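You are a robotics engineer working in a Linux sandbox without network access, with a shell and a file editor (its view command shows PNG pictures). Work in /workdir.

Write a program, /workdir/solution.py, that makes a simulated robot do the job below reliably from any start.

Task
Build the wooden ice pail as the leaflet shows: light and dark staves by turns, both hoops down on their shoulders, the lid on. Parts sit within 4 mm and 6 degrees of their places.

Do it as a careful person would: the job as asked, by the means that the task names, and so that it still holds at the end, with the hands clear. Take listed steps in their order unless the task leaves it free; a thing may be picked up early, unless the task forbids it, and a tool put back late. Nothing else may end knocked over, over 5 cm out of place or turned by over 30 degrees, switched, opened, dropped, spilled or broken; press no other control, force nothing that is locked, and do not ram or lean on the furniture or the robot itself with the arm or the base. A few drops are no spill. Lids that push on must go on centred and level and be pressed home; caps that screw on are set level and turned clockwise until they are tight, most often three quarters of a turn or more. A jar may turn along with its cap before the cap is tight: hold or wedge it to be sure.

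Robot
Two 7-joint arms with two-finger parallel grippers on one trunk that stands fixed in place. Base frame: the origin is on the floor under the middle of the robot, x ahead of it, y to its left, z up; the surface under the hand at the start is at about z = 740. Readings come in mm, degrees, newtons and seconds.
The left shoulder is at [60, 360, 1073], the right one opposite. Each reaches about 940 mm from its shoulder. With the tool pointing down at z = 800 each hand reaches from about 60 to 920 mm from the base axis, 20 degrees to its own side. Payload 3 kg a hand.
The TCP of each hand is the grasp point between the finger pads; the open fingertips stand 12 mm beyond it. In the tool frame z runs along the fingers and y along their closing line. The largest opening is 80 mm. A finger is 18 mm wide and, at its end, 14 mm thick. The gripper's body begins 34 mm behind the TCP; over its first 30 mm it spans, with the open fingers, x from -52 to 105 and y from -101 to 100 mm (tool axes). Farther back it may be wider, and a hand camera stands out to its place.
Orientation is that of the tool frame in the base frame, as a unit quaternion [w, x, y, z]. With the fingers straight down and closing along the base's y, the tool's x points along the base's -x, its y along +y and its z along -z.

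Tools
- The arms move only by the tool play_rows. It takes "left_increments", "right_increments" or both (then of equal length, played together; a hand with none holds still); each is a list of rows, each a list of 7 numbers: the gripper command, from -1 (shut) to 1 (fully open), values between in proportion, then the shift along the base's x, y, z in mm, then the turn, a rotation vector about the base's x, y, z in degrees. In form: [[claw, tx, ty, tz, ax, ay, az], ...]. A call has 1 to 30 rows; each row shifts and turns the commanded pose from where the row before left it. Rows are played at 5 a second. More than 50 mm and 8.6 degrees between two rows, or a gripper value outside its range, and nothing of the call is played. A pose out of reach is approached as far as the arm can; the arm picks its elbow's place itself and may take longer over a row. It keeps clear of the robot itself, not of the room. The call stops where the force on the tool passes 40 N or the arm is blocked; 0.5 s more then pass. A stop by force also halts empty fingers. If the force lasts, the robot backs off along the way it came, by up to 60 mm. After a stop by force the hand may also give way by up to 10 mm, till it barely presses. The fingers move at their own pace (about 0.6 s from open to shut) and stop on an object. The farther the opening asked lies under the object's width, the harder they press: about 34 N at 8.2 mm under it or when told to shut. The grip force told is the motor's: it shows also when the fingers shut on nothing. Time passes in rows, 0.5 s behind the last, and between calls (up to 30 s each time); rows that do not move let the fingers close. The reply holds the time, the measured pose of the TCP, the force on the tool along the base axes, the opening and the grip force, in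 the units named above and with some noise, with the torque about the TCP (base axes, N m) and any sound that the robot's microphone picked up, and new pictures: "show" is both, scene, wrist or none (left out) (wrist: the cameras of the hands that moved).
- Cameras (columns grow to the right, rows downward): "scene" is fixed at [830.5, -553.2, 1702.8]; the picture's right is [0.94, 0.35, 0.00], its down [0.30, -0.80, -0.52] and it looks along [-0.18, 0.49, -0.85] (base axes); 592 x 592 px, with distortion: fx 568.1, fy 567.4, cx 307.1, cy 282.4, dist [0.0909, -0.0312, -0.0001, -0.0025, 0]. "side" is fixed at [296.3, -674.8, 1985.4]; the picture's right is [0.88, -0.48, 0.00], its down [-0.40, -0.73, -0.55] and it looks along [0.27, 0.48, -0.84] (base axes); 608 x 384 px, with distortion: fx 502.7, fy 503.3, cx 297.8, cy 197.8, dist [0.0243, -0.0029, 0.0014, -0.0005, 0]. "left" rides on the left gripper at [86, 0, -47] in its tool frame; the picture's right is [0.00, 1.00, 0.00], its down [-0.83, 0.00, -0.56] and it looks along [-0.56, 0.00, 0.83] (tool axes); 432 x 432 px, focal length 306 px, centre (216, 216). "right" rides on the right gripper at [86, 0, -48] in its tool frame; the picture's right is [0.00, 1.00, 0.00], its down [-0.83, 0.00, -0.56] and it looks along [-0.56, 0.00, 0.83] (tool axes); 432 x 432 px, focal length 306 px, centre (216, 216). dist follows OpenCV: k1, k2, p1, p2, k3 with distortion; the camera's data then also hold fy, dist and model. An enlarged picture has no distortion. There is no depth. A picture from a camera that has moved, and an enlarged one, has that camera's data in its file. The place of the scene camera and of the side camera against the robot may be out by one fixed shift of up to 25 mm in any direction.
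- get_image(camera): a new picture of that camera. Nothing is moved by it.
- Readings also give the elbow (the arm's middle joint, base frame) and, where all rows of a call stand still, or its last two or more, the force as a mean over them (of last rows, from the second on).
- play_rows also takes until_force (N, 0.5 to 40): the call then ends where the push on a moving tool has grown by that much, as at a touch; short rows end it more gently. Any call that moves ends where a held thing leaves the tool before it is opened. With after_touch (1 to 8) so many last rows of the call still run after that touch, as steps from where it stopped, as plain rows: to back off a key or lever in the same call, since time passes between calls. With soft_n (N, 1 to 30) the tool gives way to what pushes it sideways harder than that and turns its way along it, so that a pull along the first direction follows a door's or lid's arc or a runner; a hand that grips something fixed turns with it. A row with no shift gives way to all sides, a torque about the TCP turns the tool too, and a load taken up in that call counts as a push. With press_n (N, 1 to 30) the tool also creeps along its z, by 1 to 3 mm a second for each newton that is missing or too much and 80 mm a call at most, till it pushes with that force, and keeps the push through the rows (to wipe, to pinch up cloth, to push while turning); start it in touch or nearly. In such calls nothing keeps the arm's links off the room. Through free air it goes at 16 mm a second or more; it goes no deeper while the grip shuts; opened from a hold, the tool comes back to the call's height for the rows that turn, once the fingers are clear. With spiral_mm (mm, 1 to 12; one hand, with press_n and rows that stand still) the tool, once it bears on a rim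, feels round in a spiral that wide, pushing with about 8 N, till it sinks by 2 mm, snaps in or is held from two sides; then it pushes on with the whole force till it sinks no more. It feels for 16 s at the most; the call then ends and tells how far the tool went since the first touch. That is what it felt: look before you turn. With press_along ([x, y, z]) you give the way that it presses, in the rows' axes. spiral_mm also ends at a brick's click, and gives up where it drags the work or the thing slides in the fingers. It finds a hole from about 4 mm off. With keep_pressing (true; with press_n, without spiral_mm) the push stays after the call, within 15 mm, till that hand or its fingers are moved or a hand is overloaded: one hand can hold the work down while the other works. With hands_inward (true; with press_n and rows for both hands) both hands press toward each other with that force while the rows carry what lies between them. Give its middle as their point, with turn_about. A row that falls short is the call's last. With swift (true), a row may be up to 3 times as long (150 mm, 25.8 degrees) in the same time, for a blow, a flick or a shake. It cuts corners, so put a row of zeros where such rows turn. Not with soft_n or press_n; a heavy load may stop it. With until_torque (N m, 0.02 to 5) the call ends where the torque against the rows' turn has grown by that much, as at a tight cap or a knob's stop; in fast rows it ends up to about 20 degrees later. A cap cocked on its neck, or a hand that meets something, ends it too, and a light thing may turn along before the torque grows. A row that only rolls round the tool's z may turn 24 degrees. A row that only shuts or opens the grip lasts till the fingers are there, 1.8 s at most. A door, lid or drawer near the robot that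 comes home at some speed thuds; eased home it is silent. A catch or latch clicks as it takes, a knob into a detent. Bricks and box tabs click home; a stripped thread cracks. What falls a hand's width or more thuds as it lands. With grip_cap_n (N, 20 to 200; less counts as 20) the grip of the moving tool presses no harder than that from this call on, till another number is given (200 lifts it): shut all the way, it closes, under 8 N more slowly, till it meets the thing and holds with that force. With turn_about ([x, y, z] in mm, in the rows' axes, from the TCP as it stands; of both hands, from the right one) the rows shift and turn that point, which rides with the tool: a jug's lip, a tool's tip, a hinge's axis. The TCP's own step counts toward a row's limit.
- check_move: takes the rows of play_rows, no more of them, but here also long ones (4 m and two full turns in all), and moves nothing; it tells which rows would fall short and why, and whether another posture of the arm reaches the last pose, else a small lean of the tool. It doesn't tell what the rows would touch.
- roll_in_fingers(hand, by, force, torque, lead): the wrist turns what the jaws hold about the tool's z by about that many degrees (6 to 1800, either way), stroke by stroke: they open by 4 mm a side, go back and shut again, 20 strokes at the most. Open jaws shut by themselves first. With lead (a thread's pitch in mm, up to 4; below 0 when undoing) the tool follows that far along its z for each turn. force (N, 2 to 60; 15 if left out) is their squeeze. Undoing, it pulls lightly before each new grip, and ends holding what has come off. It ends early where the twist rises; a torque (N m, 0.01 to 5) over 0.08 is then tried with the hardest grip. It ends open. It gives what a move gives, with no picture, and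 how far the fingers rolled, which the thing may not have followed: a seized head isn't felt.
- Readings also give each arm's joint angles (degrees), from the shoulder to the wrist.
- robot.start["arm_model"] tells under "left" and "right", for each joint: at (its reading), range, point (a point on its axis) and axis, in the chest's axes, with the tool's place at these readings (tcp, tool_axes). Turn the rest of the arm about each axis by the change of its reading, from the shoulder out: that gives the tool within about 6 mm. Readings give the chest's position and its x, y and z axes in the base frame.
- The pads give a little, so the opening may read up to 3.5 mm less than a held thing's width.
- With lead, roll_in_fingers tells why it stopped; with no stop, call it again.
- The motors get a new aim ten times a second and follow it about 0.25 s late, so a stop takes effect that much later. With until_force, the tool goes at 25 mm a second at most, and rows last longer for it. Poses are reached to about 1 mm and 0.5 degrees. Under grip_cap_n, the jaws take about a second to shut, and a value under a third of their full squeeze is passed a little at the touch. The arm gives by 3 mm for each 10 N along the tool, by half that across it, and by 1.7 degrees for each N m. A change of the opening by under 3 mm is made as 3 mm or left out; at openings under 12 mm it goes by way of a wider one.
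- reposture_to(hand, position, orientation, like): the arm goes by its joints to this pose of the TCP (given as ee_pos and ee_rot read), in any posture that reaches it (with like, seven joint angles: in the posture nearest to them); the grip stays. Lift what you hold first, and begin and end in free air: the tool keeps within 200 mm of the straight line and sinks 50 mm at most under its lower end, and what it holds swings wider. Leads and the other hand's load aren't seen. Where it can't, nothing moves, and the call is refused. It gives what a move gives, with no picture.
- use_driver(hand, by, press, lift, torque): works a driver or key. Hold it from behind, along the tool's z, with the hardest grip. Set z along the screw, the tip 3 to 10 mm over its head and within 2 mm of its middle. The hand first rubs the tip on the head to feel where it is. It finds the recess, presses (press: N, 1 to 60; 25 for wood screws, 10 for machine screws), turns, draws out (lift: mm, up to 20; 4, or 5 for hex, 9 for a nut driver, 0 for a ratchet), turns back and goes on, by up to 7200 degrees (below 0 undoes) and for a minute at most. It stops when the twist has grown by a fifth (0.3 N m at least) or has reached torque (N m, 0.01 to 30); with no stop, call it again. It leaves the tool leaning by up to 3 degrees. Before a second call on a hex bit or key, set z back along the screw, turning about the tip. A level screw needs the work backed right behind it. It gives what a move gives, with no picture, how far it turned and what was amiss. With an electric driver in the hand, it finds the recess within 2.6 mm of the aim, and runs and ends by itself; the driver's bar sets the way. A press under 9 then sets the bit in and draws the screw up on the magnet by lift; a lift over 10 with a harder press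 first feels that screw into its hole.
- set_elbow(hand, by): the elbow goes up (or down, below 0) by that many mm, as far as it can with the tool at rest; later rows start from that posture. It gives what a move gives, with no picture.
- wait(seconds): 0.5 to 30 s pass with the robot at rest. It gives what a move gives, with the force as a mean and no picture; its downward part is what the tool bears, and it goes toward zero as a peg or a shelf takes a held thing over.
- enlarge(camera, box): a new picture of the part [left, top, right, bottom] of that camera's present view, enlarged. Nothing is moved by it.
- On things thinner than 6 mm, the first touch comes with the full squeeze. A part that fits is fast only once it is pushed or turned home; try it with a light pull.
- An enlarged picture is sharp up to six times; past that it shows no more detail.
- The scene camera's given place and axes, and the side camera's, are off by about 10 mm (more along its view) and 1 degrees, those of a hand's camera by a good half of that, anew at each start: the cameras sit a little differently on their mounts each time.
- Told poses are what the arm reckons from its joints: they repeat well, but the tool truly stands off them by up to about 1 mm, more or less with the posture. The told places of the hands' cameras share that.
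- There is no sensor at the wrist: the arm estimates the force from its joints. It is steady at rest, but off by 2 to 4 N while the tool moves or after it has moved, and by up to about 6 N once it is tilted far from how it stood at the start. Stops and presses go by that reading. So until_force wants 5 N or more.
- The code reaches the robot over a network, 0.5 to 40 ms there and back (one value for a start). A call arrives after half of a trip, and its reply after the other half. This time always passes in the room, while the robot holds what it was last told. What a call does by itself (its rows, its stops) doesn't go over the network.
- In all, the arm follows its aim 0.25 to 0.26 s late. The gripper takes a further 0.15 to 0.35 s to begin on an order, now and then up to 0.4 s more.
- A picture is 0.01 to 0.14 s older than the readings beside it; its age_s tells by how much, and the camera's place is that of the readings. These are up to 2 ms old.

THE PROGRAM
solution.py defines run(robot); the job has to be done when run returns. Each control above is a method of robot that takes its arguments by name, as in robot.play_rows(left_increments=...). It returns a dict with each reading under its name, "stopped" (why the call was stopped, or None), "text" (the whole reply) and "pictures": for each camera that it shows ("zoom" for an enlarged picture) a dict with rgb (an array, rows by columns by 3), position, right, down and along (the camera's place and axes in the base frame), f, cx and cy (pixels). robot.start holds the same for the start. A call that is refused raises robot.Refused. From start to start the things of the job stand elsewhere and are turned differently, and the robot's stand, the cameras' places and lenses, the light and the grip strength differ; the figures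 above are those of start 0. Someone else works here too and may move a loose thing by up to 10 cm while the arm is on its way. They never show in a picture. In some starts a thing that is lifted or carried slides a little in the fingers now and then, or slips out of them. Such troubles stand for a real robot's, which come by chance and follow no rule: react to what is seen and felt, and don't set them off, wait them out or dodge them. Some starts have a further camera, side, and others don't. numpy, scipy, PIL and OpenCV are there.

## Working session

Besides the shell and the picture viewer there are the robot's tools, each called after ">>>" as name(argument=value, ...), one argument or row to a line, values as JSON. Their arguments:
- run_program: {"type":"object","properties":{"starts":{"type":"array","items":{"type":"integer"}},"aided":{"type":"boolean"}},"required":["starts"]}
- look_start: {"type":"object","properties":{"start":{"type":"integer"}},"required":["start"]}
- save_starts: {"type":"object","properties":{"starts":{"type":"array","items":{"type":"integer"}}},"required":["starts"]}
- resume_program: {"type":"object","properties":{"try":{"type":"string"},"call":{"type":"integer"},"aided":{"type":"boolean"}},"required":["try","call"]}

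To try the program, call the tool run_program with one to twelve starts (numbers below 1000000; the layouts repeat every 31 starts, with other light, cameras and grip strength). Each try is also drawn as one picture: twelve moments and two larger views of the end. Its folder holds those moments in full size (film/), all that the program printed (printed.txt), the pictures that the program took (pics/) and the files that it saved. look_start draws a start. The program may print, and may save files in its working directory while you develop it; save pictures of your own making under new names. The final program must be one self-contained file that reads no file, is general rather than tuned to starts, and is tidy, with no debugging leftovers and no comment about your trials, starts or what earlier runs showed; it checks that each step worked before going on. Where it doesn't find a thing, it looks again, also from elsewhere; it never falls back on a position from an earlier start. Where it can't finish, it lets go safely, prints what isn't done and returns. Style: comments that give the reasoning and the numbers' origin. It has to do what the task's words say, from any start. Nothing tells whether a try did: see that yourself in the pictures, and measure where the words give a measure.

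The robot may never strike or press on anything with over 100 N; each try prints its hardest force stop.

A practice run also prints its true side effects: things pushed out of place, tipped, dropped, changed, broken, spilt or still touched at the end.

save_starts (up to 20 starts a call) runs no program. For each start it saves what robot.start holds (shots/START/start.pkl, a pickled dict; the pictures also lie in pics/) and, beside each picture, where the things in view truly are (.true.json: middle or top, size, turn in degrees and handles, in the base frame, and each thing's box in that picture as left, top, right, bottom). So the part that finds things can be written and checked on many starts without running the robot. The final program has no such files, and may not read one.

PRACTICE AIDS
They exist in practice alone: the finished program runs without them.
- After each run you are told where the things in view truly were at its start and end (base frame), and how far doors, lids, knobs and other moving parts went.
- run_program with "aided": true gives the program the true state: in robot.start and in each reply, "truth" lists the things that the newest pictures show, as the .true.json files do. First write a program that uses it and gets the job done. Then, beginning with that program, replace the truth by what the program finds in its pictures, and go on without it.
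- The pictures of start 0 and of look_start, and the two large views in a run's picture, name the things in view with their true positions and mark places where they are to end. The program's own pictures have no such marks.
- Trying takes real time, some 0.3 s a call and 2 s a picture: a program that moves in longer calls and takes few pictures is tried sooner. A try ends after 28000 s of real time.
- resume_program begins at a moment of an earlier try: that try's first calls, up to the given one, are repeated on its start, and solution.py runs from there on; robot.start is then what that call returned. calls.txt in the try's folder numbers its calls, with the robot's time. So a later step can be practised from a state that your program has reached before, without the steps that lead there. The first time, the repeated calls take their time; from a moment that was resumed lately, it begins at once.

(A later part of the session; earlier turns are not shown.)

```bash
cd /workdir && cat src/50_parts.py src/65_plan.py
```

```text
# ------------------------------------------------------------------- parts

# What is believed of a pose before a fit (likely errors: shifts, then turns).
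STANDING = (20, 20, 0.7, 0.15, 0.15, 15)        # flat on the board
LOOSE = (20, 20, 5, 3, 3, 15)                   # at rest somewhere, perhaps over the board's edge
ANYHOW = (10, 10, 10, 10, 10, 10)               # dropped
KNOWN = (4, 4, 1, 0.6, 0.6, 3)                  # where it was last seen
PLACED = (2, 2, 2, 1.5, 1.5, 1.5)               # just let go of
SEATED = (0.4, 0.4, 0.3, 0.4, 0.4, 0.6)         # the play that the fits leave
# Support (see there) is about 0.6 to 0.9 for a true fit, and under 0.45 for chance edges.
SURE = 0.5


class Part(Thing):
    def __init__(self, name, kind, T):
        super().__init__(name, SHAPES[kind], Node(T, LOOSE))
        self.kind, self.seat = kind, None       # seat: its place on the foot, once it is there
        self.tried = []                         # the tool poses at which it has been taken
        self.lost = False                       # whether it has to be searched for

    def put(self, T, doubt, parent=None):
        """Gives the part a pose relative to a parent node."""
        self.node.parent = parent
        self.node.believe(doubt, T)


def is_round(kind):
    return kind in ('liner', 'drain plate', 'lid')


def has_fallen(T):
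    return lean(T) > 45


def spun(kind, T, turns):
    """A part's pose, turned by each angle about the vertical through its middle."""
    if is_round(kind) and lean(T) < 5:
        return [T]
    middle = apply(T, SHAPES[kind].middle)
    return [pose(middle) @ turned('z', a) @ pose(-middle) @ T for a in turns]


def standing(kind, point):
    """A part upright on the board, with its middle over a point."""
    return pose((*(point - SHAPES[kind].middle)[:2], BOARD_Z))


def attitudes(kind, point):
    """Poses, about 11 degrees apart and with the middle at a point, in which a dropped part may lie."""
    # A stave's and a hoop's other attitudes are lookalikes of these.
    for tip in np.arange(0, {'stave': 91, 'black hoop': 46, 'brass hoop': 46}.get(kind, 181), 11.25):
        if kind == 'stave':         # unless nearly upright, it lies on a face, not on a bevelled side
            spins = np.arange(0, 360, 15) if tip < 20 else (-25, 0, 25) if tip < 90 else (-25, 0, 25, 180)
        else:
            spins = [0] if is_round(kind) else np.arange(0, 45, 7.5)
        turns = np.linspace(0, 360, 1 + int(35 * np.sin(np.radians(tip))), endpoint=False)
        for turn, spin in itertools.product(turns, spins):
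            yield pose(point, rot('z', turn) @ rot('y', -tip) @ rot('z', spin)) @ pose(-SHAPES[kind].middle)


class Ground:
    """A map of the heights of the table and the things on it."""
    CELL, CORNER, SIZE = 2.0, np.array([200.0, -900.0]), (550, 900)

    def __init__(self, things):
        self.height = np.zeros(self.SIZE, np.float32)
        for thing in things:
            for corners in thing.shape.corners:
                corners = apply(thing.pose(), corners)
                top = np.zeros(self.SIZE, np.float32)
                cv2.fillConvexPoly(top, cv2.convexHull(self.cells(corners)[:, ::-1]), corners[:, 2].max())
                self.height = np.maximum(self.height, top)
        # Places are tried 6 mm apart, so a thing's outline counts as 2 mm smaller where
        # it is in the way, and as 6 mm larger where it holds something up.
        self.firm, self.near = cv2.erode(self.height, np.ones((3, 3))), cv2.dilate(self.height, np.ones((7, 7)))

    def cells(self, points):
        return np.clip(np.rint((points[..., :2] - self.CORNER) / self.CELL), 0, np.array(self.SIZE) - 1).astype(np.int32)

    def under(self, points):
        return self.height[tuple(self.cells(points).T)]

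    def rest(self, shape, T, shifts):
        """Lowers a shape from each shift of T; returns a pose, and the shifts of it at which the shape stays."""
        points, middle = apply(T, shape.sparse), apply(T, shape.middle)
        i, j = self.cells(points + shifts[:, None]).transpose(2, 0, 1)
        rise = (self.firm[i, j] - points[:, 2]).max(1)
        # An attitude that is 5 degrees off leaves up to 9 mm under what really touches.
        touches = (points[:, 2] + rise[:, None] < self.near[i, j] + 9) & (self.near[i, j] > 0)
        sides = (points - middle) @ (circle(1, 0, 8) @ rot('z', heading(T[:3, 2])).T).T > -4
        stays = (touches @ sides).all(1)
        if not stays.any():
            return T, []
        lift = np.median(rise[stays])
        return raised(T, lift), (shifts + (rise[:, None] - lift) * UP)[stays]


def lookalikes(kind, T):
    """Poses in which a part has nearly the same outline as at T."""
    if kind.endswith('hoop'):           # only the lugs tell these apart
        return [T @ turned('z', a) for a in (0, 45, 90, 135)]
    middle = SHAPES[kind].middle
    flips = {'stave': 'xyz', 'liner': 'y'}.get(kind, '') if has_fallen(T) else ''
    poses = [T] + [T @ pose(middle) @ turned(axis, 180) @ pose(-middle) for axis in flips]
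    # From afar the liner's two ends look alike, and a fall of this height doesn't turn it right over.
    return [U for U in poses if kind != 'liner' or lean(U) < 125]


def misfit(kind, A, B):
    """How far two poses of a part lie apart: mm at its middle, and degrees."""
    middle = SHAPES[kind].middle
    D = inv(A) @ B
    return norm(apply(D, middle) - middle), lean(D) if is_round(kind) else norm(to_vector(D)[3:])


def seats(kind, turns):
    """A part's places on the foot, one for each turn about the pail's axis."""
    at = {'stave': (STAVE_APOTHEM, 0, GROOVE_FLOOR),
          'black hoop': (0, 0, GROOVE_FLOOR + LOWER_SHOULDER),
          'brass hoop': (0, 0, GROOVE_FLOOR + UPPER_SHOULDER - 1),      # it sinks 1 mm past the shoulder's edge
          'liner': (0, 0, FOOT_TOP), 'drain plate': (0, 0, FOOT_TOP + LINER_FLOOR),
          'lid': (0, 0, FOOT_TOP + LINER_HEIGHT - LID_PLUG)}[kind]
    return [turned('z', turn) @ pose(at) for turn in turns]


def joined(parts):
    """One shape out of several parts, in the first one's frame."""
    s = Shape()
    for part in parts:
        T, shape = inv(parts[0].pose()) @ part.pose(), part.shape
        s.points += list(apply(T, shape.points))
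        s.tangents += list(shape.tangents @ T[:3, :3].T)
        s.lengths += list(shape.lengths)
        s.cloud += list(apply(T, shape.cloud))
        s.solids += [planes @ inv(T) for planes in shape.solids]
    return s.finish()


# ------------------------------------------------------------------- grips

# T: the tool's pose in the part's frame; dislike: a cost that ranks the grips; width: of the
# part between the pads; coming and leaving: the openings to come down with and to let go with;
# lead: the open fingers come down this far short of T (in the part's axes), and go on as far past it;
# axial: whether they have to come along their own axis, since one of them goes inside the part.
Grip = namedtuple('Grip', 'T dislike width coming leaving lead axial', defaults=(np.zeros(3), False))


def fingertip(tilt):
    """How far the corners of a tilted pad's end lie below and ahead of the TCP."""
    c, s = np.cos(np.radians(tilt)), np.sin(np.radians(abs(tilt)))
    return 12 * c + 9 * s, 9 * c + 12 * s


def liner_grips(tilts):
    """By the top 12 mm of its wall: seated, the rim is only 14 mm higher than the staves."""
    for side, flip, tilt in grid(np.arange(0, 360, 30), (90, -90), tilts):
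        at = 48.5 * direction(side) + (LINER_HEIGHT - 12 + fingertip(tilt)[0]) * UP
        yield Grip(pose(at, tool_axes(side + flip, tilt)), 0.6 * abs(tilt), 4, 26, 14, axial=abs(tilt) > 30)


def grips(kind):
    """The ways to hold a part while it is put on the pail.  A tilt about the closing line keeps
    the pads flat, and gains reach or room."""
    if kind == 'stave':
        # By the faces of the thin top step, 2 mm clear of the shoulder.
        for yaw, tilt in grid((90, -90), span(30, 7.5)):
            at = (4.05, 0, UPPER_SHOULDER + 2 + fingertip(tilt)[0])
            yield Grip(pose(at, tool_axes(yaw, tilt)), 0.25 * abs(tilt), 8.1, 30, 17)
    elif kind.endswith('hoop'):
        # By a lug, camera outside.  Friction alone lets the hoop droop in a weak grip, so the pads' corners
        # are set against the foot of its wall.  A tilt keeps the palm off the staves, but raises those corners.
        for yaw, tilt in grid((0, 180), (0, 6, 11, 17, 23)):
            below, ahead = fingertip(tilt)
            at = -(SHAPES[kind].outer + ahead) * direction(yaw) + (below + 0.4) * UP
            yield Grip(pose(at, tool_axes(yaw, tilt)), 1.5 * tilt, 16, 32, 26, 1.2 * direction(yaw) - 0.6 * UP)
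    elif kind == 'liner':
        yield from liner_grips(span(24, 12))
    else:
        # By the knob.
        for yaw, tilt in grid(np.arange(0, 360, 20), (0, 10, 20, -10, -20, -30, -40)):
            height, width = (81.0, 16) if kind == 'drain plate' else (max(37.0, 20.5 + fingertip(tilt)[0]), 26)
            yield Grip(pose(height * UP, tool_axes(yaw, tilt)), 0.4 * abs(tilt), width, width + 24, width + 12)


def spare_grips(kind):
    """More ways to take a part that lies awkwardly; they only serve to stand it on the board."""
    if kind.endswith('hoop'):
        outer = SHAPES[kind].outer
        for yaw, tilt in grid((0, 180), (0, 15, 30, 45)):       # by a lug, camera inside
            below, ahead = fingertip(tilt)
            at = -(outer + 1.2 + ahead) * direction(yaw) + (below + 1.0) * UP
            yield Grip(pose(at, tool_axes(yaw + 180, -tilt)), 25 + 0.4 * tilt, 16, 32, 26)
        for side, flip, tilt in grid((45, 90, 135, 225, 270, 315), (90, -90), span(45, 15)):     # by the wall
            at = (outer - 1.45) * direction(side) + (fingertip(tilt)[0] + 1.0) * UP
            yield Grip(pose(at, tool_axes(side + flip, tilt)), 20 + 0.4 * abs(tilt), 2.9, 26, 14, axial=True)
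    elif kind == 'liner':       # lying down, it takes half of the quarter turn at each end of the way
        yield from liner_grips((-45, -35, 35, 45))


def cross_grips(kind, swings):
    """The ways to take a stave across its width, or the drain plate across its post, with the
    tool swung off the part's axis by some angles."""
    if kind == 'stave':     # the middles of the pads come to lie on the outer edges of its bevels
        sections = [(thick, z, 2 * (21.18 + thick * TAN_22)) for thick, heights in (
            (13.05, (10, 22, 34)), (10.55, (55, 66, 77)), (8.1, [99])) for z in heights]
    else:
        sections = [(0, 42, 10), (0, 50, 10), (0, 79, 16)]
    for (x, z, width), swing, yaw in itertools.product(sections, swings, (0, 180)):
        yield Grip(pose((x, 0, z), tool_axes(yaw, swing)) @ pose((0, 0, -2.5)), 0.0, width, width + 20, width + 14)


def swing_of(grip):
    """How far off the vertical the tool is when the part that it holds is upright."""
    return 180 - lean(grip.T)


def hand_boxes(opening):
    return np.vstack([finger_boxes(opening), BODY_BOXES])


def second_grip(kind, first):
    """The grip with which the other hand can take a part over and stand it up; None if there is no room."""
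    hand = apply(first.T, hand_shape(hand_boxes(first.leaving)).cloud)
    for grip in sorted(cross_grips(kind, span(45, 15)), key=lambda grip: swing_of(grip) - 0.5 * grip.T[2, 3]):
        # Its camera has to be on the side away from the first hand.
        if grip.T[2, 3] > 54 and grip.T[:3, 0] @ first.T[:3, 2] > 0.1:
            poses = [inv(grip.T @ pose((0, 0, -back))) for back in (0, 20, 40, 70)]
            if (min(box_gap(hand_boxes(grip.coming), apply(T, hand)) for T in poses) > 8
                    and box_gap(BODY_BOXES, apply(poses[0], SHAPES[kind].cloud)) > 4):
                return grip._replace(dislike=0.3 * swing_of(grip) + 0.1 * (99 - grip.T[2, 3]))
    return None


def hang(part, axes, grip):
    """How far below the TCP a part may reach, should it slide by 8 mm and 10 degrees in the
    fingers; a hoop, held far from its middle, by 20 degrees."""
    points, slide = apply(inv(grip), part.shape.cloud), 20 if part.kind.endswith('hoop') else 10
    return 8 - min((points @ (axes @ rot('y', turn))[2]).min() for turn in (-slide, 0, slide))


def box_gap(boxes, points):
    """The least distance between boxes and points."""
    if not len(points):
        return np.inf
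    outside = np.maximum(boxes[:, None, 0] - points, points - boxes[:, None, 1])
    return norm(np.maximum(outside, 0), axis=2).min()


# --------------------------------------------------- choosing how to do it

ORDER = ('light stave', 'dark stave', 'black hoop', 'brass hoop', 'liner', 'drain plate', 'lid')
# place: the part's pose to be, in the foot's frame; blockers: loose parts in the hand's way.
Plan = namedtuple('Plan', 'part arm grip place blockers')
# Costs are in about the worth of one degree of tilt at a hoop's lug.
BLOCKER_COST = 45.0


class Planner(Bench):
    drawn = False               # whether the pail has been drawn to a better place

    def to_do(self):
        """The parts that aren't on the pail, in the leaflet's order; of staves a toppled one first, then the nearest."""
        def turn(part):
            held = any(arm.held is part for arm in self.arms)
            return ORDER.index(part.name), not held, not has_fallen(part.pose()), norm(part.middle() - self.foot.middle())

        return sorted((p for p in self.parts if p.seat is None), key=turn)

    def free_seats(self, part):
        """The places that the leaflet leaves for a part."""
        taken = defaultdict(list)
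        for p in self.pail()[1:]:
            taken[p.name].append(heading(p.seat[:3, 0]))
        if part.kind == 'stave':
            turns = 90 * np.arange(4) + (45 if part.name == 'dark stave' else 0)
            turns = [t for t in turns if all(abs(wrap(t - u)) > 1 for u in taken[part.name])]
        elif part.kind.endswith('hoop'):        # lugs over light staves, and over each other
            others = taken['black hoop'] + taken['brass hoop']
            turns = others[0] + np.array([0, 180]) if others else (0, 90, 180, 270)
        else:
            turns = np.arange(0, 360, 30)
        return seats(part.kind, turns)

    def free_spots(self, part, keep_clear):
        """Places where a part can stand, away from other things and from some points."""
        radius = norm(part.shape.cloud[:, :2] - part.shape.middle[:2], axis=1).max()

        def room_at(points, things):
            things = [t for t in things if t is not part]
            # The middles count too, so that nothing is stood inside a hoop.
            taken = np.vstack([self.cloud(things), keep_clear] + [t.middle() for t in things])
            return KDTree(taken[:, :2]).query(points[:, :2])[0] - radius

        # A part may jut out over the board's ends, as the hoops do at first.
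        points = apply(self.board.pose(), grid(*[span(half, 10) for half in BOARD_HALF - (radius + 5, 35)], [0]))
        room = room_at(points, self.things())
        if is_round(part.kind):         # these also stand well on the two rails of an empty holder
            tops = apply(self.board.pose(), HOLDERS + RAIL_HEIGHT * UP)
            points, room = np.vstack([points, tops]), np.r_[room, np.minimum(room_at(tops, self.things()[1:]), 20)]
        # More than 45 mm of room is of no use; then the shorter way counts.
        worth = np.minimum(room, 45) - 0.05 * norm(points - part.middle(), axis=1)
        spots = []
        for k in np.argsort(-worth):
            if (room[k] > 8 and len(spots) < (30 if part.kind == 'stave' else 12)
                    and all(norm(points[k] - p) > 45 for p in spots)):
                spots.append(points[k])
        return self.places_at(part, spots)

    def places_at(self, part, spots):
        turns = np.arange(0, 360, 60 if is_round(part.kind) else 30)
        return [inv(self.foot.pose()) @ pose(p, rot('z', a)) @ pose(part.shape.middle * (-1, -1, 0))
                for p in spots for a in turns]

    def handy(self, part, places):
        """Those of the places from which one arm can bring a part on to a free seat."""
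        foot, pail, seats = self.foot.pose(), self.pail(), self.free_seats(part)

        def reaches(arm, grip, place):
            return self.strain(arm, foot @ place @ grip.T, BOARD_Z + 2 * PAIL_TOP) < 20

        def fits(grip, seat):
            gaps = self.gaps(part, foot @ seat, grip, grip.leaving)
            return min(gaps[p] for p in pail) >= 1

        ways = [(arm, grip) for arm, grip in itertools.product(self.arms, grips(part.kind))
                if any(reaches(arm, grip, seat) and fits(grip, seat) for seat in seats)]
        return [place for place in places if any(reaches(arm, grip, place) for arm, grip in ways)]

    def plan_aside(self, part, keep_clear, blocker_cost=np.inf):
        """The way to stand a part on a free spot, or None."""
        spots, ways = self.free_spots(part, keep_clear), [*grips(part.kind), *spare_grips(part.kind)]
        # The middle of the foot, which both arms reach, is free for the stave whose turn it is.
        middle = [self.foot.pose()[:3, 3] + FOOT_TOP * UP] if part.kind == 'stave' and part is self.to_do()[0] else []
        plans = (self.plan(part, ways, places, blocker_cost)
                 for places in (self.handy(part, spots), self.places_at(part, middle), spots) if places)
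        return next(filter(None, plans), None)

    def gaps(self, part, rest, grip, opening):
        """The hand's clearance from each thing on its way down to a part at a pose, and as it shuts there."""
        T = rest @ grip.T
        hand = np.vstack([hand_boxes(opening), [[(-9.5, -opening / 2, -7), (9.5, opening / 2, 12)]]])
        gaps = {part: box_gap(BODY_BOXES, apply(inv(grip.T), part.shape.cloud))}
        for thing in self.things():
            if thing is not part:
                points = self.cloud([thing])
                points = points[norm(points[:, :2] - T[:2, 3], axis=1) < 170 + 1.5 * (180 - lean(T))]
                gaps[thing] = min(box_gap(hand, apply(inv(backed(T, rise, grip.axial)), points))
                                  for rise in (0, 12, 28, 50, 80))
        return gaps

    def walled_in(self, T):
        """Whether the hand's body would meet the board, the leaflet or the wall."""
        x, y, z = apply(inv(self.board.pose()) @ T, BODY_OUTLINE).T
        # The leaflet leans back at about 45 degrees from 200 mm behind the board's middle,
        # and there is a wall beyond the table's end, some 200 mm to the left of the board.
        return min(z.min(), 0.7 * (z - x + 200).min(), BOARD_HALF[1] + 175 - y.max()) < 4

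    def strain(self, arm, T, height):
        """How near its limits the arm is at T and straight above it; infinite if beyond them."""
        stretch = max(arm.stretch(T), arm.stretch(raised(T, height - T[2, 3])))
        room = arm.roll_room(T) if stretch < STRETCH_LIMIT + 6 and not self.walled_in(T) else -1
        return np.inf if room < 0 else 0.6 * max(0.0, stretch - 680) + 0.5 * max(0.0, 40 - room)

    def rescue_grips(self, part):
        """The ways to take a toppled part such that this hand or, after it, the other one can stand it up."""
        rest, ground = part.pose(), Ground([self.board] + self.pail())
        for grip in cross_grips(part.kind, span(135, 15)):
            T = rest @ grip.T
            sweep = grip.width / 2 + np.array([-1, 12, 25])     # of the fingertips as they shut
            tips = apply(T, grid((-9, 9), np.r_[-sweep, sweep], [12]))
            rise = max(0.0, (ground.under(tips) - tips[:, 2]).max() + 1.2)
            # Pads that end up to 4 mm above a stave's edges still hold it by its bevels.
            if lean(T) > 130 and tips[:, 2].min() + rise < apply(T, (0, 0, 2.5))[2] + 4:
                grip = grip._replace(T=inv(rest) @ raised(T, rise))
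                last = second_grip(part.kind, grip) if swing_of(grip) > 46 else grip._replace(dislike=0.3 * swing_of(grip))
                if last and box_gap(BODY_BOXES, apply(inv(grip.T), part.shape.cloud)) > 4:
                    yield grip._replace(dislike=last.dislike + 0.5 * (180 - lean(T)) + 0.5 * rise)

    def plan(self, part, ways, places, blocker_cost=np.inf):
        """Of the grips and places, the pair that leaves the most reach and room; or None.  Each check
        adds to a pair's cost, and is made only when that pair is the cheapest so far."""
        rest, foot = part.pose(), self.foot.pose()
        loose = [p for p in self.parts if p.seat is None and p is not part]
        top = self.cloud([t for t in self.things() if t is not part])[:, 2].max() + HEADROOM
        queue, count = [], itertools.count()

        def defer(cost, check, *arguments):
            if cost < np.inf:
                heapq.heappush(queue, (cost, next(count), check, arguments))

        def crowding(*clearances):
            gaps = {t: min(c[t] for c in clearances) for t in clearances[0]}
            blockers = [p for p in loose if gaps[p] < 3]
            least = min(gap for t, gap in gaps.items() if t not in blockers)
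            return (np.inf if least < 1 else 2.0 * max(0.0, 6 - least)) + sum(blocker_cost for _ in blockers), blockers

        def room_to_take(cost, arm, grip, height):
            gaps = self.gaps(part, rest, grip, grip.coming)
            defer(cost + crowding(gaps)[0], reach_to_put, arm, grip, height, gaps)

        def reach_to_put(cost, arm, grip, height, gaps):
            yaw = arm.angles(rest @ grip.T)[0]
            for place in places:
                put = foot @ place @ grip.T
                extra = self.strain(arm, put, height)
                if extra < np.inf:
                    extra += 0.02 * abs(arm.angles(put)[0] - yaw)
                    if part.kind == 'black hoop':       # the leaflet has the lugs left and right
                        extra += 15 * abs(place[0, 0])
                    defer(cost + extra, room_to_put, arm, grip, height, gaps, place)

        def room_to_put(cost, arm, grip, height, gaps, place):
            both, blockers = crowding(gaps, self.gaps(part, foot @ place, grip, grip.leaving))
            defer(cost - crowding(gaps)[0] + both, robot_agrees, Plan(part, arm, grip, place, blockers), height)

        def robot_agrees(_, plan, height):
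            arm, pick, put = plan.arm, rest @ plan.grip.T, foot @ plan.place @ plan.grip.T
            self.make_way(arm)
            return plan if arm.can_follow(arm.route(arm.aim, pick, height) + arm.route(pick, put, height)) else None

        held = [(arm, arm.grip._replace(T=inv(part.node.T))) for arm in self.arms if arm.held is part]
        for arm, grip in held or itertools.product(self.arms, ways):
            pick, height = rest @ grip.T, top + hang(part, grip.T[:3, :3], grip.T)
            cost = grip.dislike + (self.strain(arm, pick, height) if lean(pick) > 100 else np.inf)
            cost += 0.1 * max(0.0, arm.side * (rest[1, 3] - foot[1, 3]))        # into the other arm's half
            # What has failed twice is tried another way, if there is one.
            cost += 10 * sum(norm(to_vector(inv(pick) @ T)) < 10 for T in part.tried[1:])
            defer(cost, room_to_take, arm, grip, height)
        while queue:
            cost, _, check, arguments = heapq.heappop(queue)
            plan = check(cost, *arguments)
            if plan:
                return plan
        return None

    def hand_room(self, plan):
        """Points of the space that the hand needs for a plan, as high up as a loose part may reach."""
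        hand = hand_shape(hand_boxes(plan.grip.coming)).cloud
        points = np.vstack([apply(T @ plan.grip.T, hand) for T in (plan.part.pose(), self.foot.pose() @ plan.place)])
        return points[points[:, 2] < BOARD_Z + STAVE_HEIGHT + 10]

    def handle_seat(self):
        """The place of the light stave nearest to the robot, by which the pail is drawn."""
        return min(seats('stave', 90 * np.arange(4)), key=lambda seat: (self.foot.pose() @ seat)[0, 3])

    def work_place(self):
        """How the pail should be slid for all free slots to be in reach: (its poses on the way, points
        of the lane, parts that stand in the lane); None if it stands well enough as it is."""
        foot, needs = self.foot.pose(), []
        for stave in {p.name: p for p in self.parts if p.kind == 'stave' and p.seat is None}.values():
            arm = self.arms[stave.name == 'dark stave']         # each kind stands on its own side
            tools = np.array([[seat @ grip.T for grip in grips('stave') if grip.dislike < 6]
                              for seat in self.free_seats(stave)])
            needs.append((arm, np.array([tools, raised(tools, STAVE_HEIGHT + 20)])))

        def stretch(T):
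            return max(arm.stretch(T @ tools).max(0).min(1).max() for arm, tools in needs)

        if stretch(foot) < (STRETCH_LIMIT if self.drawn else 700):
            return None
        # The foot drags with 3 to 4 N.  Pulled along its face, the stave would swivel in the fingers,
        # so the foot is turned till the stave faces the way to go, drawn, and turned again.
        options, outwards = [], self.handle_seat()[:3, 0]
        for first, length, total in grid(span(60, 5), np.arange(0, 201, 8), span(30, 5)):
            A = foot @ turned('z', first)
            B = A @ pose(length * outwards)
            C = B @ turned('z', total - first)
            options.append((max(stretch(C), 682.0) + 0.04 * length + 0.06 * (abs(first) + abs(total - first)), [A, B, C]))
        trees = {t: KDTree(self.cloud([t])[:, :2]) for t in self.things() if t not in self.pail()}
        best = (stretch(foot) - 6, None)        # a smaller gain isn't worth the handling
        for cost, way in sorted(options, key=lambda option: option[0]):
            if cost >= best[0]:
                break
            line = np.linspace(foot[:3, 3], way[-1][:3, 3], 12)
            # The foot's corners reach out 75 mm, and a finger on a stave 87 mm.
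            blockers = [t for t, tree in trees.items()
                        if tree.query(line[:, :2])[0].min() < (80 if t is self.board else 92)]
            cost += sum(np.inf if t.kind in ('board', 'stave') else 12.0 for t in blockers)
            if cost < best[0]:
                best = (cost, (way, np.vstack([p + circle(92, 0) for p in line]), blockers))
        return best[1]
```

```bash
cd /workdir && cat src/60_bench.py
```

```text
# ------------------------------------------------------ seeing the work place

PARKED_JOINTS = (-22, -30, 21, 150, 43, 45, -70)       # elbow up and in, the same for both arms
HEADROOM = 14.0
TABLE_HALF = (220, 520)     # the board and 60 to 120 mm round it


class Bench:
    """Both arms, and what is known of the things in front of them."""

    def __init__(self, robot):
        self.arms = [Arm(robot, 'left'), Arm(robot, 'right')]
        self.board, self.foot, self.parts = None, None, []

    def other(self, arm):
        return self.arms[arm is self.arms[0]]

    def things(self):
        return [t for t in [self.board, self.foot] + self.parts if t]

    def pail(self):
        return [self.foot] + [p for p in self.parts if p.seat is not None]

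    def is_on_pail(self, part):
        """Whether a part is somewhere on or in the pail, be it in its place or not."""
        return norm((part.middle() - self.foot.middle())[:2]) < 72

    def cloud(self, things):
        return np.vstack([apply(t.pose(), t.shape.cloud) for t in things] + [np.zeros((0, 3))])

    # ---- moving about

    def safe_height(self, arm, T):
        """The TCP's height at which the hand and its load pass over everything."""
        held = [p for p in self.parts if any(a.held is p for a in self.arms)]
        # Before the survey, nothing is taller than a stave.
        top = max(BOARD_Z + STAVE_HEIGHT, *self.cloud([t for t in self.things() if t not in held])[:, 2], 0)
        lowest = (corners_of(hand_boxes(80)) @ T[2, :3]).min()
        if arm.held and arm.held.lost:      # it may hang any way
            lowest = min(lowest, -norm(apply(arm.held.node.T, arm.held.shape.cloud), axis=1).max())
        elif arm.held:
            lowest = min(lowest, -hang(arm.held, T[:3, :3], inv(arm.held.node.T)))
        return top + HEADROOM - lowest

    def clear(self, arm, T, extra=0.0):
        """A tool pose, raised clear of everything and by extra more."""
        return raised(T, max(0.0, self.safe_height(arm, T) + extra - T[2, 3]))

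    def swing(self, arm, T):
        """Takes a hand to a pose by the joints, and into the arm's natural posture: left to
        itself, the elbow wanders outwards as the wrist turns."""
        high, over = (self.clear(arm, U, 50) for U in (arm.aim, T))     # such a move may sink 50 mm on its way
        arm.move(self.clear(arm, arm.aim), arm.within_reach(high))
        if not arm.reposture(arm.within_reach(over), PARKED_JOINTS):
            arm.move(*arm.route(arm.aim, arm.within_reach(over), high[2, 3]))
        if norm(T[:3, 3] - arm.aim[:3, 3]) > 2:
            arm.move(raised(over, -min(50.0, over[2, 3] - T[2, 3])), T)

    def travel(self, arm, T):
        """Takes a hand to a pose over the tops of all things."""
        self.make_way(arm)
        if norm(T[:2, 3] - arm.aim[:2, 3]) < 6 and norm(to_vector(inv(T) @ arm.aim)[3:]) < 3:
            arm.move(T)
        elif min(lean(T), lean(arm.aim)) < 147:     # it is with the tool far off the vertical that the elbow strays
            self.swing(arm, T)
        else:
            arm.move(*arm.route(arm.aim, T, max(self.safe_height(arm, arm.aim), self.safe_height(arm, T))))

    def park(self, arm):
        """Draws a hand back out of the other one's way, with its camera on the pail."""
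        middle = self.foot.pose()[1, 3] if self.foot else 0.0
        T = pose((500, np.clip(middle, -90, 90) - 330 * arm.side, 1090), tool_axes(40 * arm.side, 28))
        if norm(T[:3, 3] - arm.aim[:3, 3]) > 45 or norm(to_vector(inv(T) @ arm.aim)[3:]) > 5:
            self.swing(arm, T)
        if not arm.held:
            arm.jaws(80)        # wide open, the fingers are out of the picture's middle

    def make_way(self, arm):
        self.park(self.other(arm))

    def view_from(self, arm, point, distance, yaw, tilt, points=None, margin=10.0):
        """A picture of a point; yaw counts from the arm's own heading."""
        T = arm.camera_pose(point, distance, heading(point - arm.shoulder) + yaw, tilt)
        self.travel(arm, arm.within_reach(self.clear(arm, T)))
        arm.settle()
        return arm.picture(points, margin)

    def overview(self, aside=0.0):
        """Two pictures from each hand, which together show the board and the table round it."""
        views = []
        for arm in self.arms:
            for x, y, z, tilt in ((560, 230, 1080, 0), (724, 250, 1056, -20)):
                self.travel(arm, arm.within_reach(pose((x, (aside - y) * arm.side, z), tool_axes(0, tilt))))
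                arm.settle()
                views.append(arm.picture())
        return views

    # ---- finding things

    def sunk(self, thing):
        """How deep a thing's pose has it in the board or the table."""
        points = apply(inv(self.board.pose()), self.cloud([thing]))
        floor = np.where((abs(points[:, :2]) < BOARD_HALF).all(1), 0.0, TABLE_Z - BOARD_Z)
        return (floor - points[:, 2]).max()

    def try_poses(self, views, thing, poses, doubt):
        """Fits a thing from each pose, and leaves it at the fit that the pictures support best."""
        others = [t for t in self.things() if t is not thing]
        best = (0.0, thing.pose())
        for T in poses:
            thing.put(T, doubt)
            score = support(fit([(v, thing) for v in views], [thing.node], others))
            if self.board:      # a true fit from afar may be 4 mm too low; a deeper one rests on the wrong edges
                score -= 0.03 * max(0.0, self.sunk(thing) - 4)
            best = max(best, (score, thing.pose()), key=lambda entry: entry[0])
        thing.put(best[1], doubt)
        return best[0]

    def bears_out(self, part, score):
        """Whether a part's fit from afar, with that support, is a true one.  In an overexposed
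        picture even a true fit is weak, so a doubtful one is put to the test of a closer picture."""
        if SURE - 0.14 < score <= SURE:
            arm = min(self.arms, key=lambda arm: norm(part.middle() - arm.shoulder))
            view = self.view_from(arm, part.middle(), 240, 0, 15, self.cloud([part]), 18)
            twin = Thing(part.name, part.shape, Node(part.pose(), LOOSE))
            score = support(fit([(view, twin)], [twin.node], [t for t in self.things() if t is not part]))
        return score > SURE

    def calibrate(self):
        """Finds how the cameras really sit on the hands, from views of the foot from all round.
        The board's height is known, and that fixes what turning the hand can't."""
        foot, views, matches = self.foot, [], []
        for arm in self.arms:
            for distance, yaw, tilt in ((270, -65, 10), (330, 0, 0), (290, 0, 22), (270, 65, 10)):
                views.append(self.view_from(arm, foot.middle(), distance, yaw, tilt, self.cloud([foot]), 25))
        for view in views:
            # Each picture is first fitted by itself: its camera may be 10 mm off, and 25 mm along its view.
            poses = [pose(depth * view.camera()[:3, 2]) @ foot.pose() @ turned('z', turn)
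                     for depth, turn in grid(span(27, 9), span(8, 4))]
            T = search([view], foot.shape, poses, (30, 30), 3)[0]
            alone = Thing('foot', foot.shape, Node(T, (10, 10, 10, 1, 1, 5)))
            found = fit([(view, alone)], [alone.node])
            if support(found) > SURE:
                found[0].thing = foot
                matches += found
        views = [m.view for m in matches]
        if any(sum(v.mount is arm.mount for v in views) < 3 for arm in self.arms):
            return False
        foot.node.believe(STANDING)
        nodes = [foot.node] + [arm.mount for arm in self.arms] + [v.tool for v in views]
        adjust(matches, nodes, 100, 5)
        fit([(v, foot) for v in views], nodes, schedule=NARROW)
        # Had the foot been moved between the pictures, the fit would have to shift the hands.
        if max(norm(v.tool.T[:3, 3] - v.told[:3, 3]) for v in views) < 3:
            return True
        for arm in self.arms:
            arm.mount.T = arm.mount.prior.copy()
        return False

    def find_foot(self, views):
        foot = Part('foot', 'foot', np.eye(4))
        poses = [pose((760, 0, BOARD_Z), rot('z', a)) for a in np.arange(0, 45, 7.5)]
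        scores = []
        for T in search(views, foot.shape, poses, (190, 255), 8, count=4):
            # The cameras aren't calibrated yet, so each picture gets a fit of its own.
            each = [Thing('foot', foot.shape, Node(T, (10, 10, 10, 1, 1, 5))) for _ in views]
            scores.append((support(fit(list(zip(views, each)), [t.node for t in each])), T))
        score, T = max(scores, key=lambda entry: entry[0])
        # The foot looks the same every 45 degrees; slot 0 is the one nearest to 15 degrees left of ahead.
        foot.put(pose(T[:3, 3], rot('z', 15 + wrap(heading(T[:3, 0]) - 15, 45))), STANDING)
        return foot if score > SURE - 0.1 else None

    def find_board(self, views):
        board = Part('board', 'board', np.eye(4))
        poses = [pose((760, 0, BOARD_Z), rot('z', a)) for a in span(7, 1)]
        poses = search(views, board.shape, poses, (128, 190), 6, count=3)
        return board if self.try_poses(views, board, poses, STANDING) > SURE - 0.1 else None

    def find(self, part, views, centre, half):
        """Searches an area of the table for a part that stands upright; True if it is surely found."""
        kind, others = part.kind, [t for t in self.things() if t is not part]
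        poses = spun(kind, standing(kind, centre), np.arange(0, 360, 12) if kind == 'stave' else np.arange(0, 45, 7.5))
        poses = search(views, part.shape, poses, half, 6, count=12)
        # No part stands where another one does.
        poses = [T for T in poses if all(norm((apply(T, part.shape.middle) - t.middle())[:2]) > 25
                                         for t in others if t is not self.board)][:4]
        return self.bears_out(part, self.try_poses(views, part, [U for T in poses for U in lookalikes(kind, T)], LOOSE))

    def name_staves(self, staves, views):
        """Deals the names of some staves out among them by how bright they look."""
        def shade(stave):
            # Each picture is exposed by itself, so a stave is compared with the board in the same one.
            pairs = [(v.colour(stave, self.things()), v.colour(self.board, self.things())) for v in views]
            return np.mean([a[1] / b[1] for a, b in pairs if a is not None and b is not None] or 1.0)

        for stave, name in zip(sorted(staves, key=shade), sorted(stave.name for stave in staves)):
            stave.name = name

    def find_staves(self, views):
        """The staves start in the board's holders."""
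        staves = [Part(name, 'stave', self.board.pose() @ pose(holder + (6.5, 0, 0), rot('z', 180)))
                  for name, holder in zip(4 * ['light stave', 'dark stave'], HOLDERS)]
        self.parts += staves
        for stave in staves:
            if self.try_poses(views, stave, [stave.pose()], STANDING) < SURE:
                if not self.find(stave, views, stave.middle(), (130, 130)):
                    return False
        self.name_staves(staves, views)
        return True

    def find_rest(self, views):
        for kind in ('liner', 'lid', 'drain plate', 'brass hoop', 'black hoop'):
            part = Part(kind, kind, np.eye(4))
            if not self.find(part, views, self.board.pose()[:3, 3], TABLE_HALF):
                return False
            self.parts.append(part)
        return True

    def survey(self):
        """Finds everything, looking again from other places if something is missed."""
        calibrated = False
        for aside in (0, 70, -50, 120):
            self.board, self.parts = None, []
            views = self.overview(aside)
            self.foot = self.find_foot(views)
            calibrated = calibrated or (self.foot and self.calibrate())
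            if self.foot and calibrated:
                self.board = self.find_board(views)
                if self.board and self.find_staves(views) and self.find_rest(views):
                    return
        raise Setback('the parts were not all found')

    def poses_on_pail(self, part, views):
        """The likeliest poses for a part that has dropped onto the pail, into its place or askew above it."""
        others = [t for t in self.things() if t is not part]
        turns = [0] if is_round(part.kind) else np.arange(0, 360 if part.kind == 'stave' else 180, 45)
        poses = [self.foot.pose() @ seat @ from_vector((0, 0, 0, *tilt, 0))
                 for seat in seats(part.kind, turns) for tilt in grid(span(10, 10), span(10, 10))]
        best = scan(views, part.shape, poses, grid(span(9, 3), span(9, 3), np.arange(0, 110, 3)), 3, others, 3)
        if part.kind.endswith('hoop'):      # it may also hang over some of the staves, at any slant
            top = apply(self.foot.pose(), PAIL_TOP * UP)
            shifts = grid(span(36, 6), span(36, 6), np.arange(-54, 13, 6))
            best += scan(views, part.shape, attitudes(part.kind, top), shifts, 6, others, 4)
        return best

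    def find_again(self, part, views):
        """Looks for a part that may lie anyhow and on anything: near where it was, then all over the table."""
        others, before = [t for t in self.things() if t is not part], part.pose()
        for view in views:
            view.overlook(others)
        poses = [before] + self.poses_on_pail(part, views)
        for centre, half in ((part.middle(), (130, 130)), (self.board.pose()[:3, 3], TABLE_HALF)):
            poses += search(views, part.shape, list(attitudes(part.kind, centre)), half, 6, (), 8, Ground(others))
            score = self.try_poses(views, part, [U for T in poses for U in lookalikes(part.kind, T)], ANYHOW)
            poses = [part.pose()]
            if score > SURE + 0.08:
                break
        for view in views:
            view.overlook([])
        part.lost = not self.bears_out(part, score)
        part.put(before if part.lost else part.pose(), LOOSE)

    def off_the_pail(self, views):
        """The parts that should show well in their places on the pail, but don't; each with its likeliest pose."""
        matches, off = pair_up(list(itertools.product(views, self.pail()[1:])), self.things(), 2, 1), {}
        for part in self.pail()[1:]:
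            if sum(m.share.sum() for m in matches if m.thing is part) > 25:
                seat = part.pose()
                if part.kind == 'stave':
                    # Its neighbours' edges pass for its own, so poses that lean out of the groove are tried too.
                    rivals = [seat @ from_vector((0, 0, 0.4 * tip, 0, tip, 0)) for tip in range(4, 25, 4)]
                    self.refit(views, part, rivals, PLACED, 0.12)
                if support(matches, part) < 0.25 or misfit(part.kind, seat, part.pose())[1] > 6:
                    off[part] = part.pose()
                part.put(part.seat, SEATED, self.foot.node)
        return off

    def look_round(self):
        """Looks over the whole table again for whatever is no longer where it was; returns what it doesn't find."""
        for aside in (0, 70, -50):
            views = self.overview(aside)
            for arm in self.arms:
                self.park(arm)
                arm.settle()
                views.append(arm.picture())
            missing = [self.foot]
            if self.see_pail(views, 130):
                for part, T in self.off_the_pail(views).items():
                    part.seat, part.lost = None, lean(T) < 6
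                    part.put(T, LOOSE)
                loose = [p for p in self.parts if p.seat is None]
                moved = [p for p in loose if p.lost or self.refit(views, p, [], LOOSE) < SURE - 0.08]
                for part in sorted(moved, key=lambda p: p.lost):        # first those that may only have been nudged
                    self.find_again(part, views)
                missing = [p for p in moved if p.lost]
            if not missing:
                # Edges alone don't tell a light stave from a dark one.
                self.name_staves([p for p in loose if p.kind == 'stave'], views)
                break
        return missing

    # ---- looking closely

    def refit(self, views, part, rivals, doubt, margin=0.06, tools=()):
        """Fits a part from where it is believed to be and from rival poses (base frame).  A rival has to be
        better by a margin; the given views' tools may shift.  Returns the support of the fit that is kept."""
        node, others = part.node, [t for t in self.things() if t is not part]
        back = inv(node.parent.world()) if node.parent else np.eye(4)
        believed, fits = node.T.copy(), []
        for k, T in enumerate([believed] + [back @ T for T in rivals]):
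            if all(max(misfit(part.kind, T, U)) > 1.5 for _, _, U in fits):
                node.believe(doubt, T)
                score = support(fit([(v, part) for v in views], [node, *tools], others))
                fits.append((score - margin * (k > 0), score, node.T.copy()))
                for tool in tools:
                    tool.T = tool.prior.copy()
        _, score, T = max(fits, key=lambda entry: entry[0])
        if is_round(part.kind):         # its turn about its axis can't be seen, and is kept
            T = T @ turned('z', heading((inv(T) @ believed)[:3, 0]))
        node.believe(doubt, T if score > SURE else believed)
        return score

    def look_at(self, arm, part, views):
        """Adds a picture to the views of a part at rest, and measures it; False if it isn't there."""
        arm.settle()
        views.append(arm.picture(self.cloud([part]), 18))
        others = [t for t in self.things() if t is not part]
        rivals = search(views, part.shape, spun(part.kind, part.pose(), span(12, 3)), (16, 16), 2, others)
        if has_fallen(part.pose()):
            rivals += lookalikes(part.kind, rivals[0])
        # The hand goes on from where it is, so an earlier picture has to give way to the last one.
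        earlier = [view.tool for view in views[:-1]]
        if self.refit(views, part, rivals, LOOSE if lean(part.pose()) > 3 else KNOWN, tools=earlier) < SURE:
            return False
        return support(pair_up([(views[-1], part)], others, 2, 1)) > SURE - 0.08

    def see_held(self, arm, views):
        """Measures how the held part sits in the fingers; False if it can't be made out."""
        part = arm.held
        part.node.T = from_vector(to_vector(part.node.T @ arm.grip.T) * (1, 0, 1, 0, 1, 0)) @ inv(arm.grip.T)
        shifts = grid(span(9, 1.5), [0], span(12, 1.5)) @ arm.at[:3, :3].T
        poses = [arm.at @ turned('y', turn) @ part.node.T for turn in span(30, 1.5)]
        rivals = scan(views, part.shape, poses, shifts, 1.5, [t for t in self.things() if t is not part], 2)
        part.lost = self.refit(views, part, rivals, PADS) < SURE
        return not part.lost

    def see_pail(self, views, reach=20.0):
        """Measures where the pail stands, up to reach from where it did; False if it can't be made out."""
        pail, node = self.pail(), self.foot.node
        believed = node.T.copy()

        def fit_from(T):
            node.believe(STANDING, pose((*T[:2, 3], BOARD_Z), rot('z', heading(T[:3, 0]))))
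            for part in pail[1:]:
                part.put(part.seat, SEATED, node)
            score = support(fit(list(itertools.product(views, pail)), [p.node for p in pail], self.things()))
            return score, [p.node.T.copy() for p in pail]

        best = fit_from(believed)
        step, turn, count = (2, 12, 1) if reach <= 20 else (5, 21, 3)
        for T in search(views, joined(pail), [believed @ turned('z', a) for a in span(turn, 3)], (reach, reach), step,
                        [t for t in self.things() if t not in pail], count):
            if max(misfit('foot', T, best[1][0])) > 3:
                rival = fit_from(T)
                best = rival if rival[0] > best[0] + 0.04 else best
        for part, T in zip(pail, best[1]):
            part.node.T = T
        if best[0] < SURE - 0.08:
            node.T = believed
        return best[0] >= SURE - 0.08

    def from_other(self, arm, points):
        """A picture from the parked hand while arm works."""
        view = self.other(arm).picture(points, 10)
        view.hands.append(Thing('hand', hand_shape(hand_boxes(arm.width())), arm.node))
        return view

    def watch(self, arm, points):
        """As from_other, but the two arms' reckonings differ by a millimetre or two, so the
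        pail is used to line the picture up; None if that fails."""
        view = self.from_other(arm, points)
        pail, camera = self.pail(), view.camera()
        shifts = grid(span(6, 1), span(6, 1), [0]) @ camera[:3, :3].T
        T = scan([view], joined(pail), [self.foot.pose()], shifts, 1.0, [t for t in self.things() if t not in pail])[0]
        view.tool.believe((1.5, 1.5, 1.5, 0.15, 0.15, 0.15), self.foot.pose() @ inv(T) @ view.told)
        matches = fit([(view, p) for p in pail], [view.tool], self.things(), NARROW)
        return view if support(matches) > SURE - 0.08 else None
```

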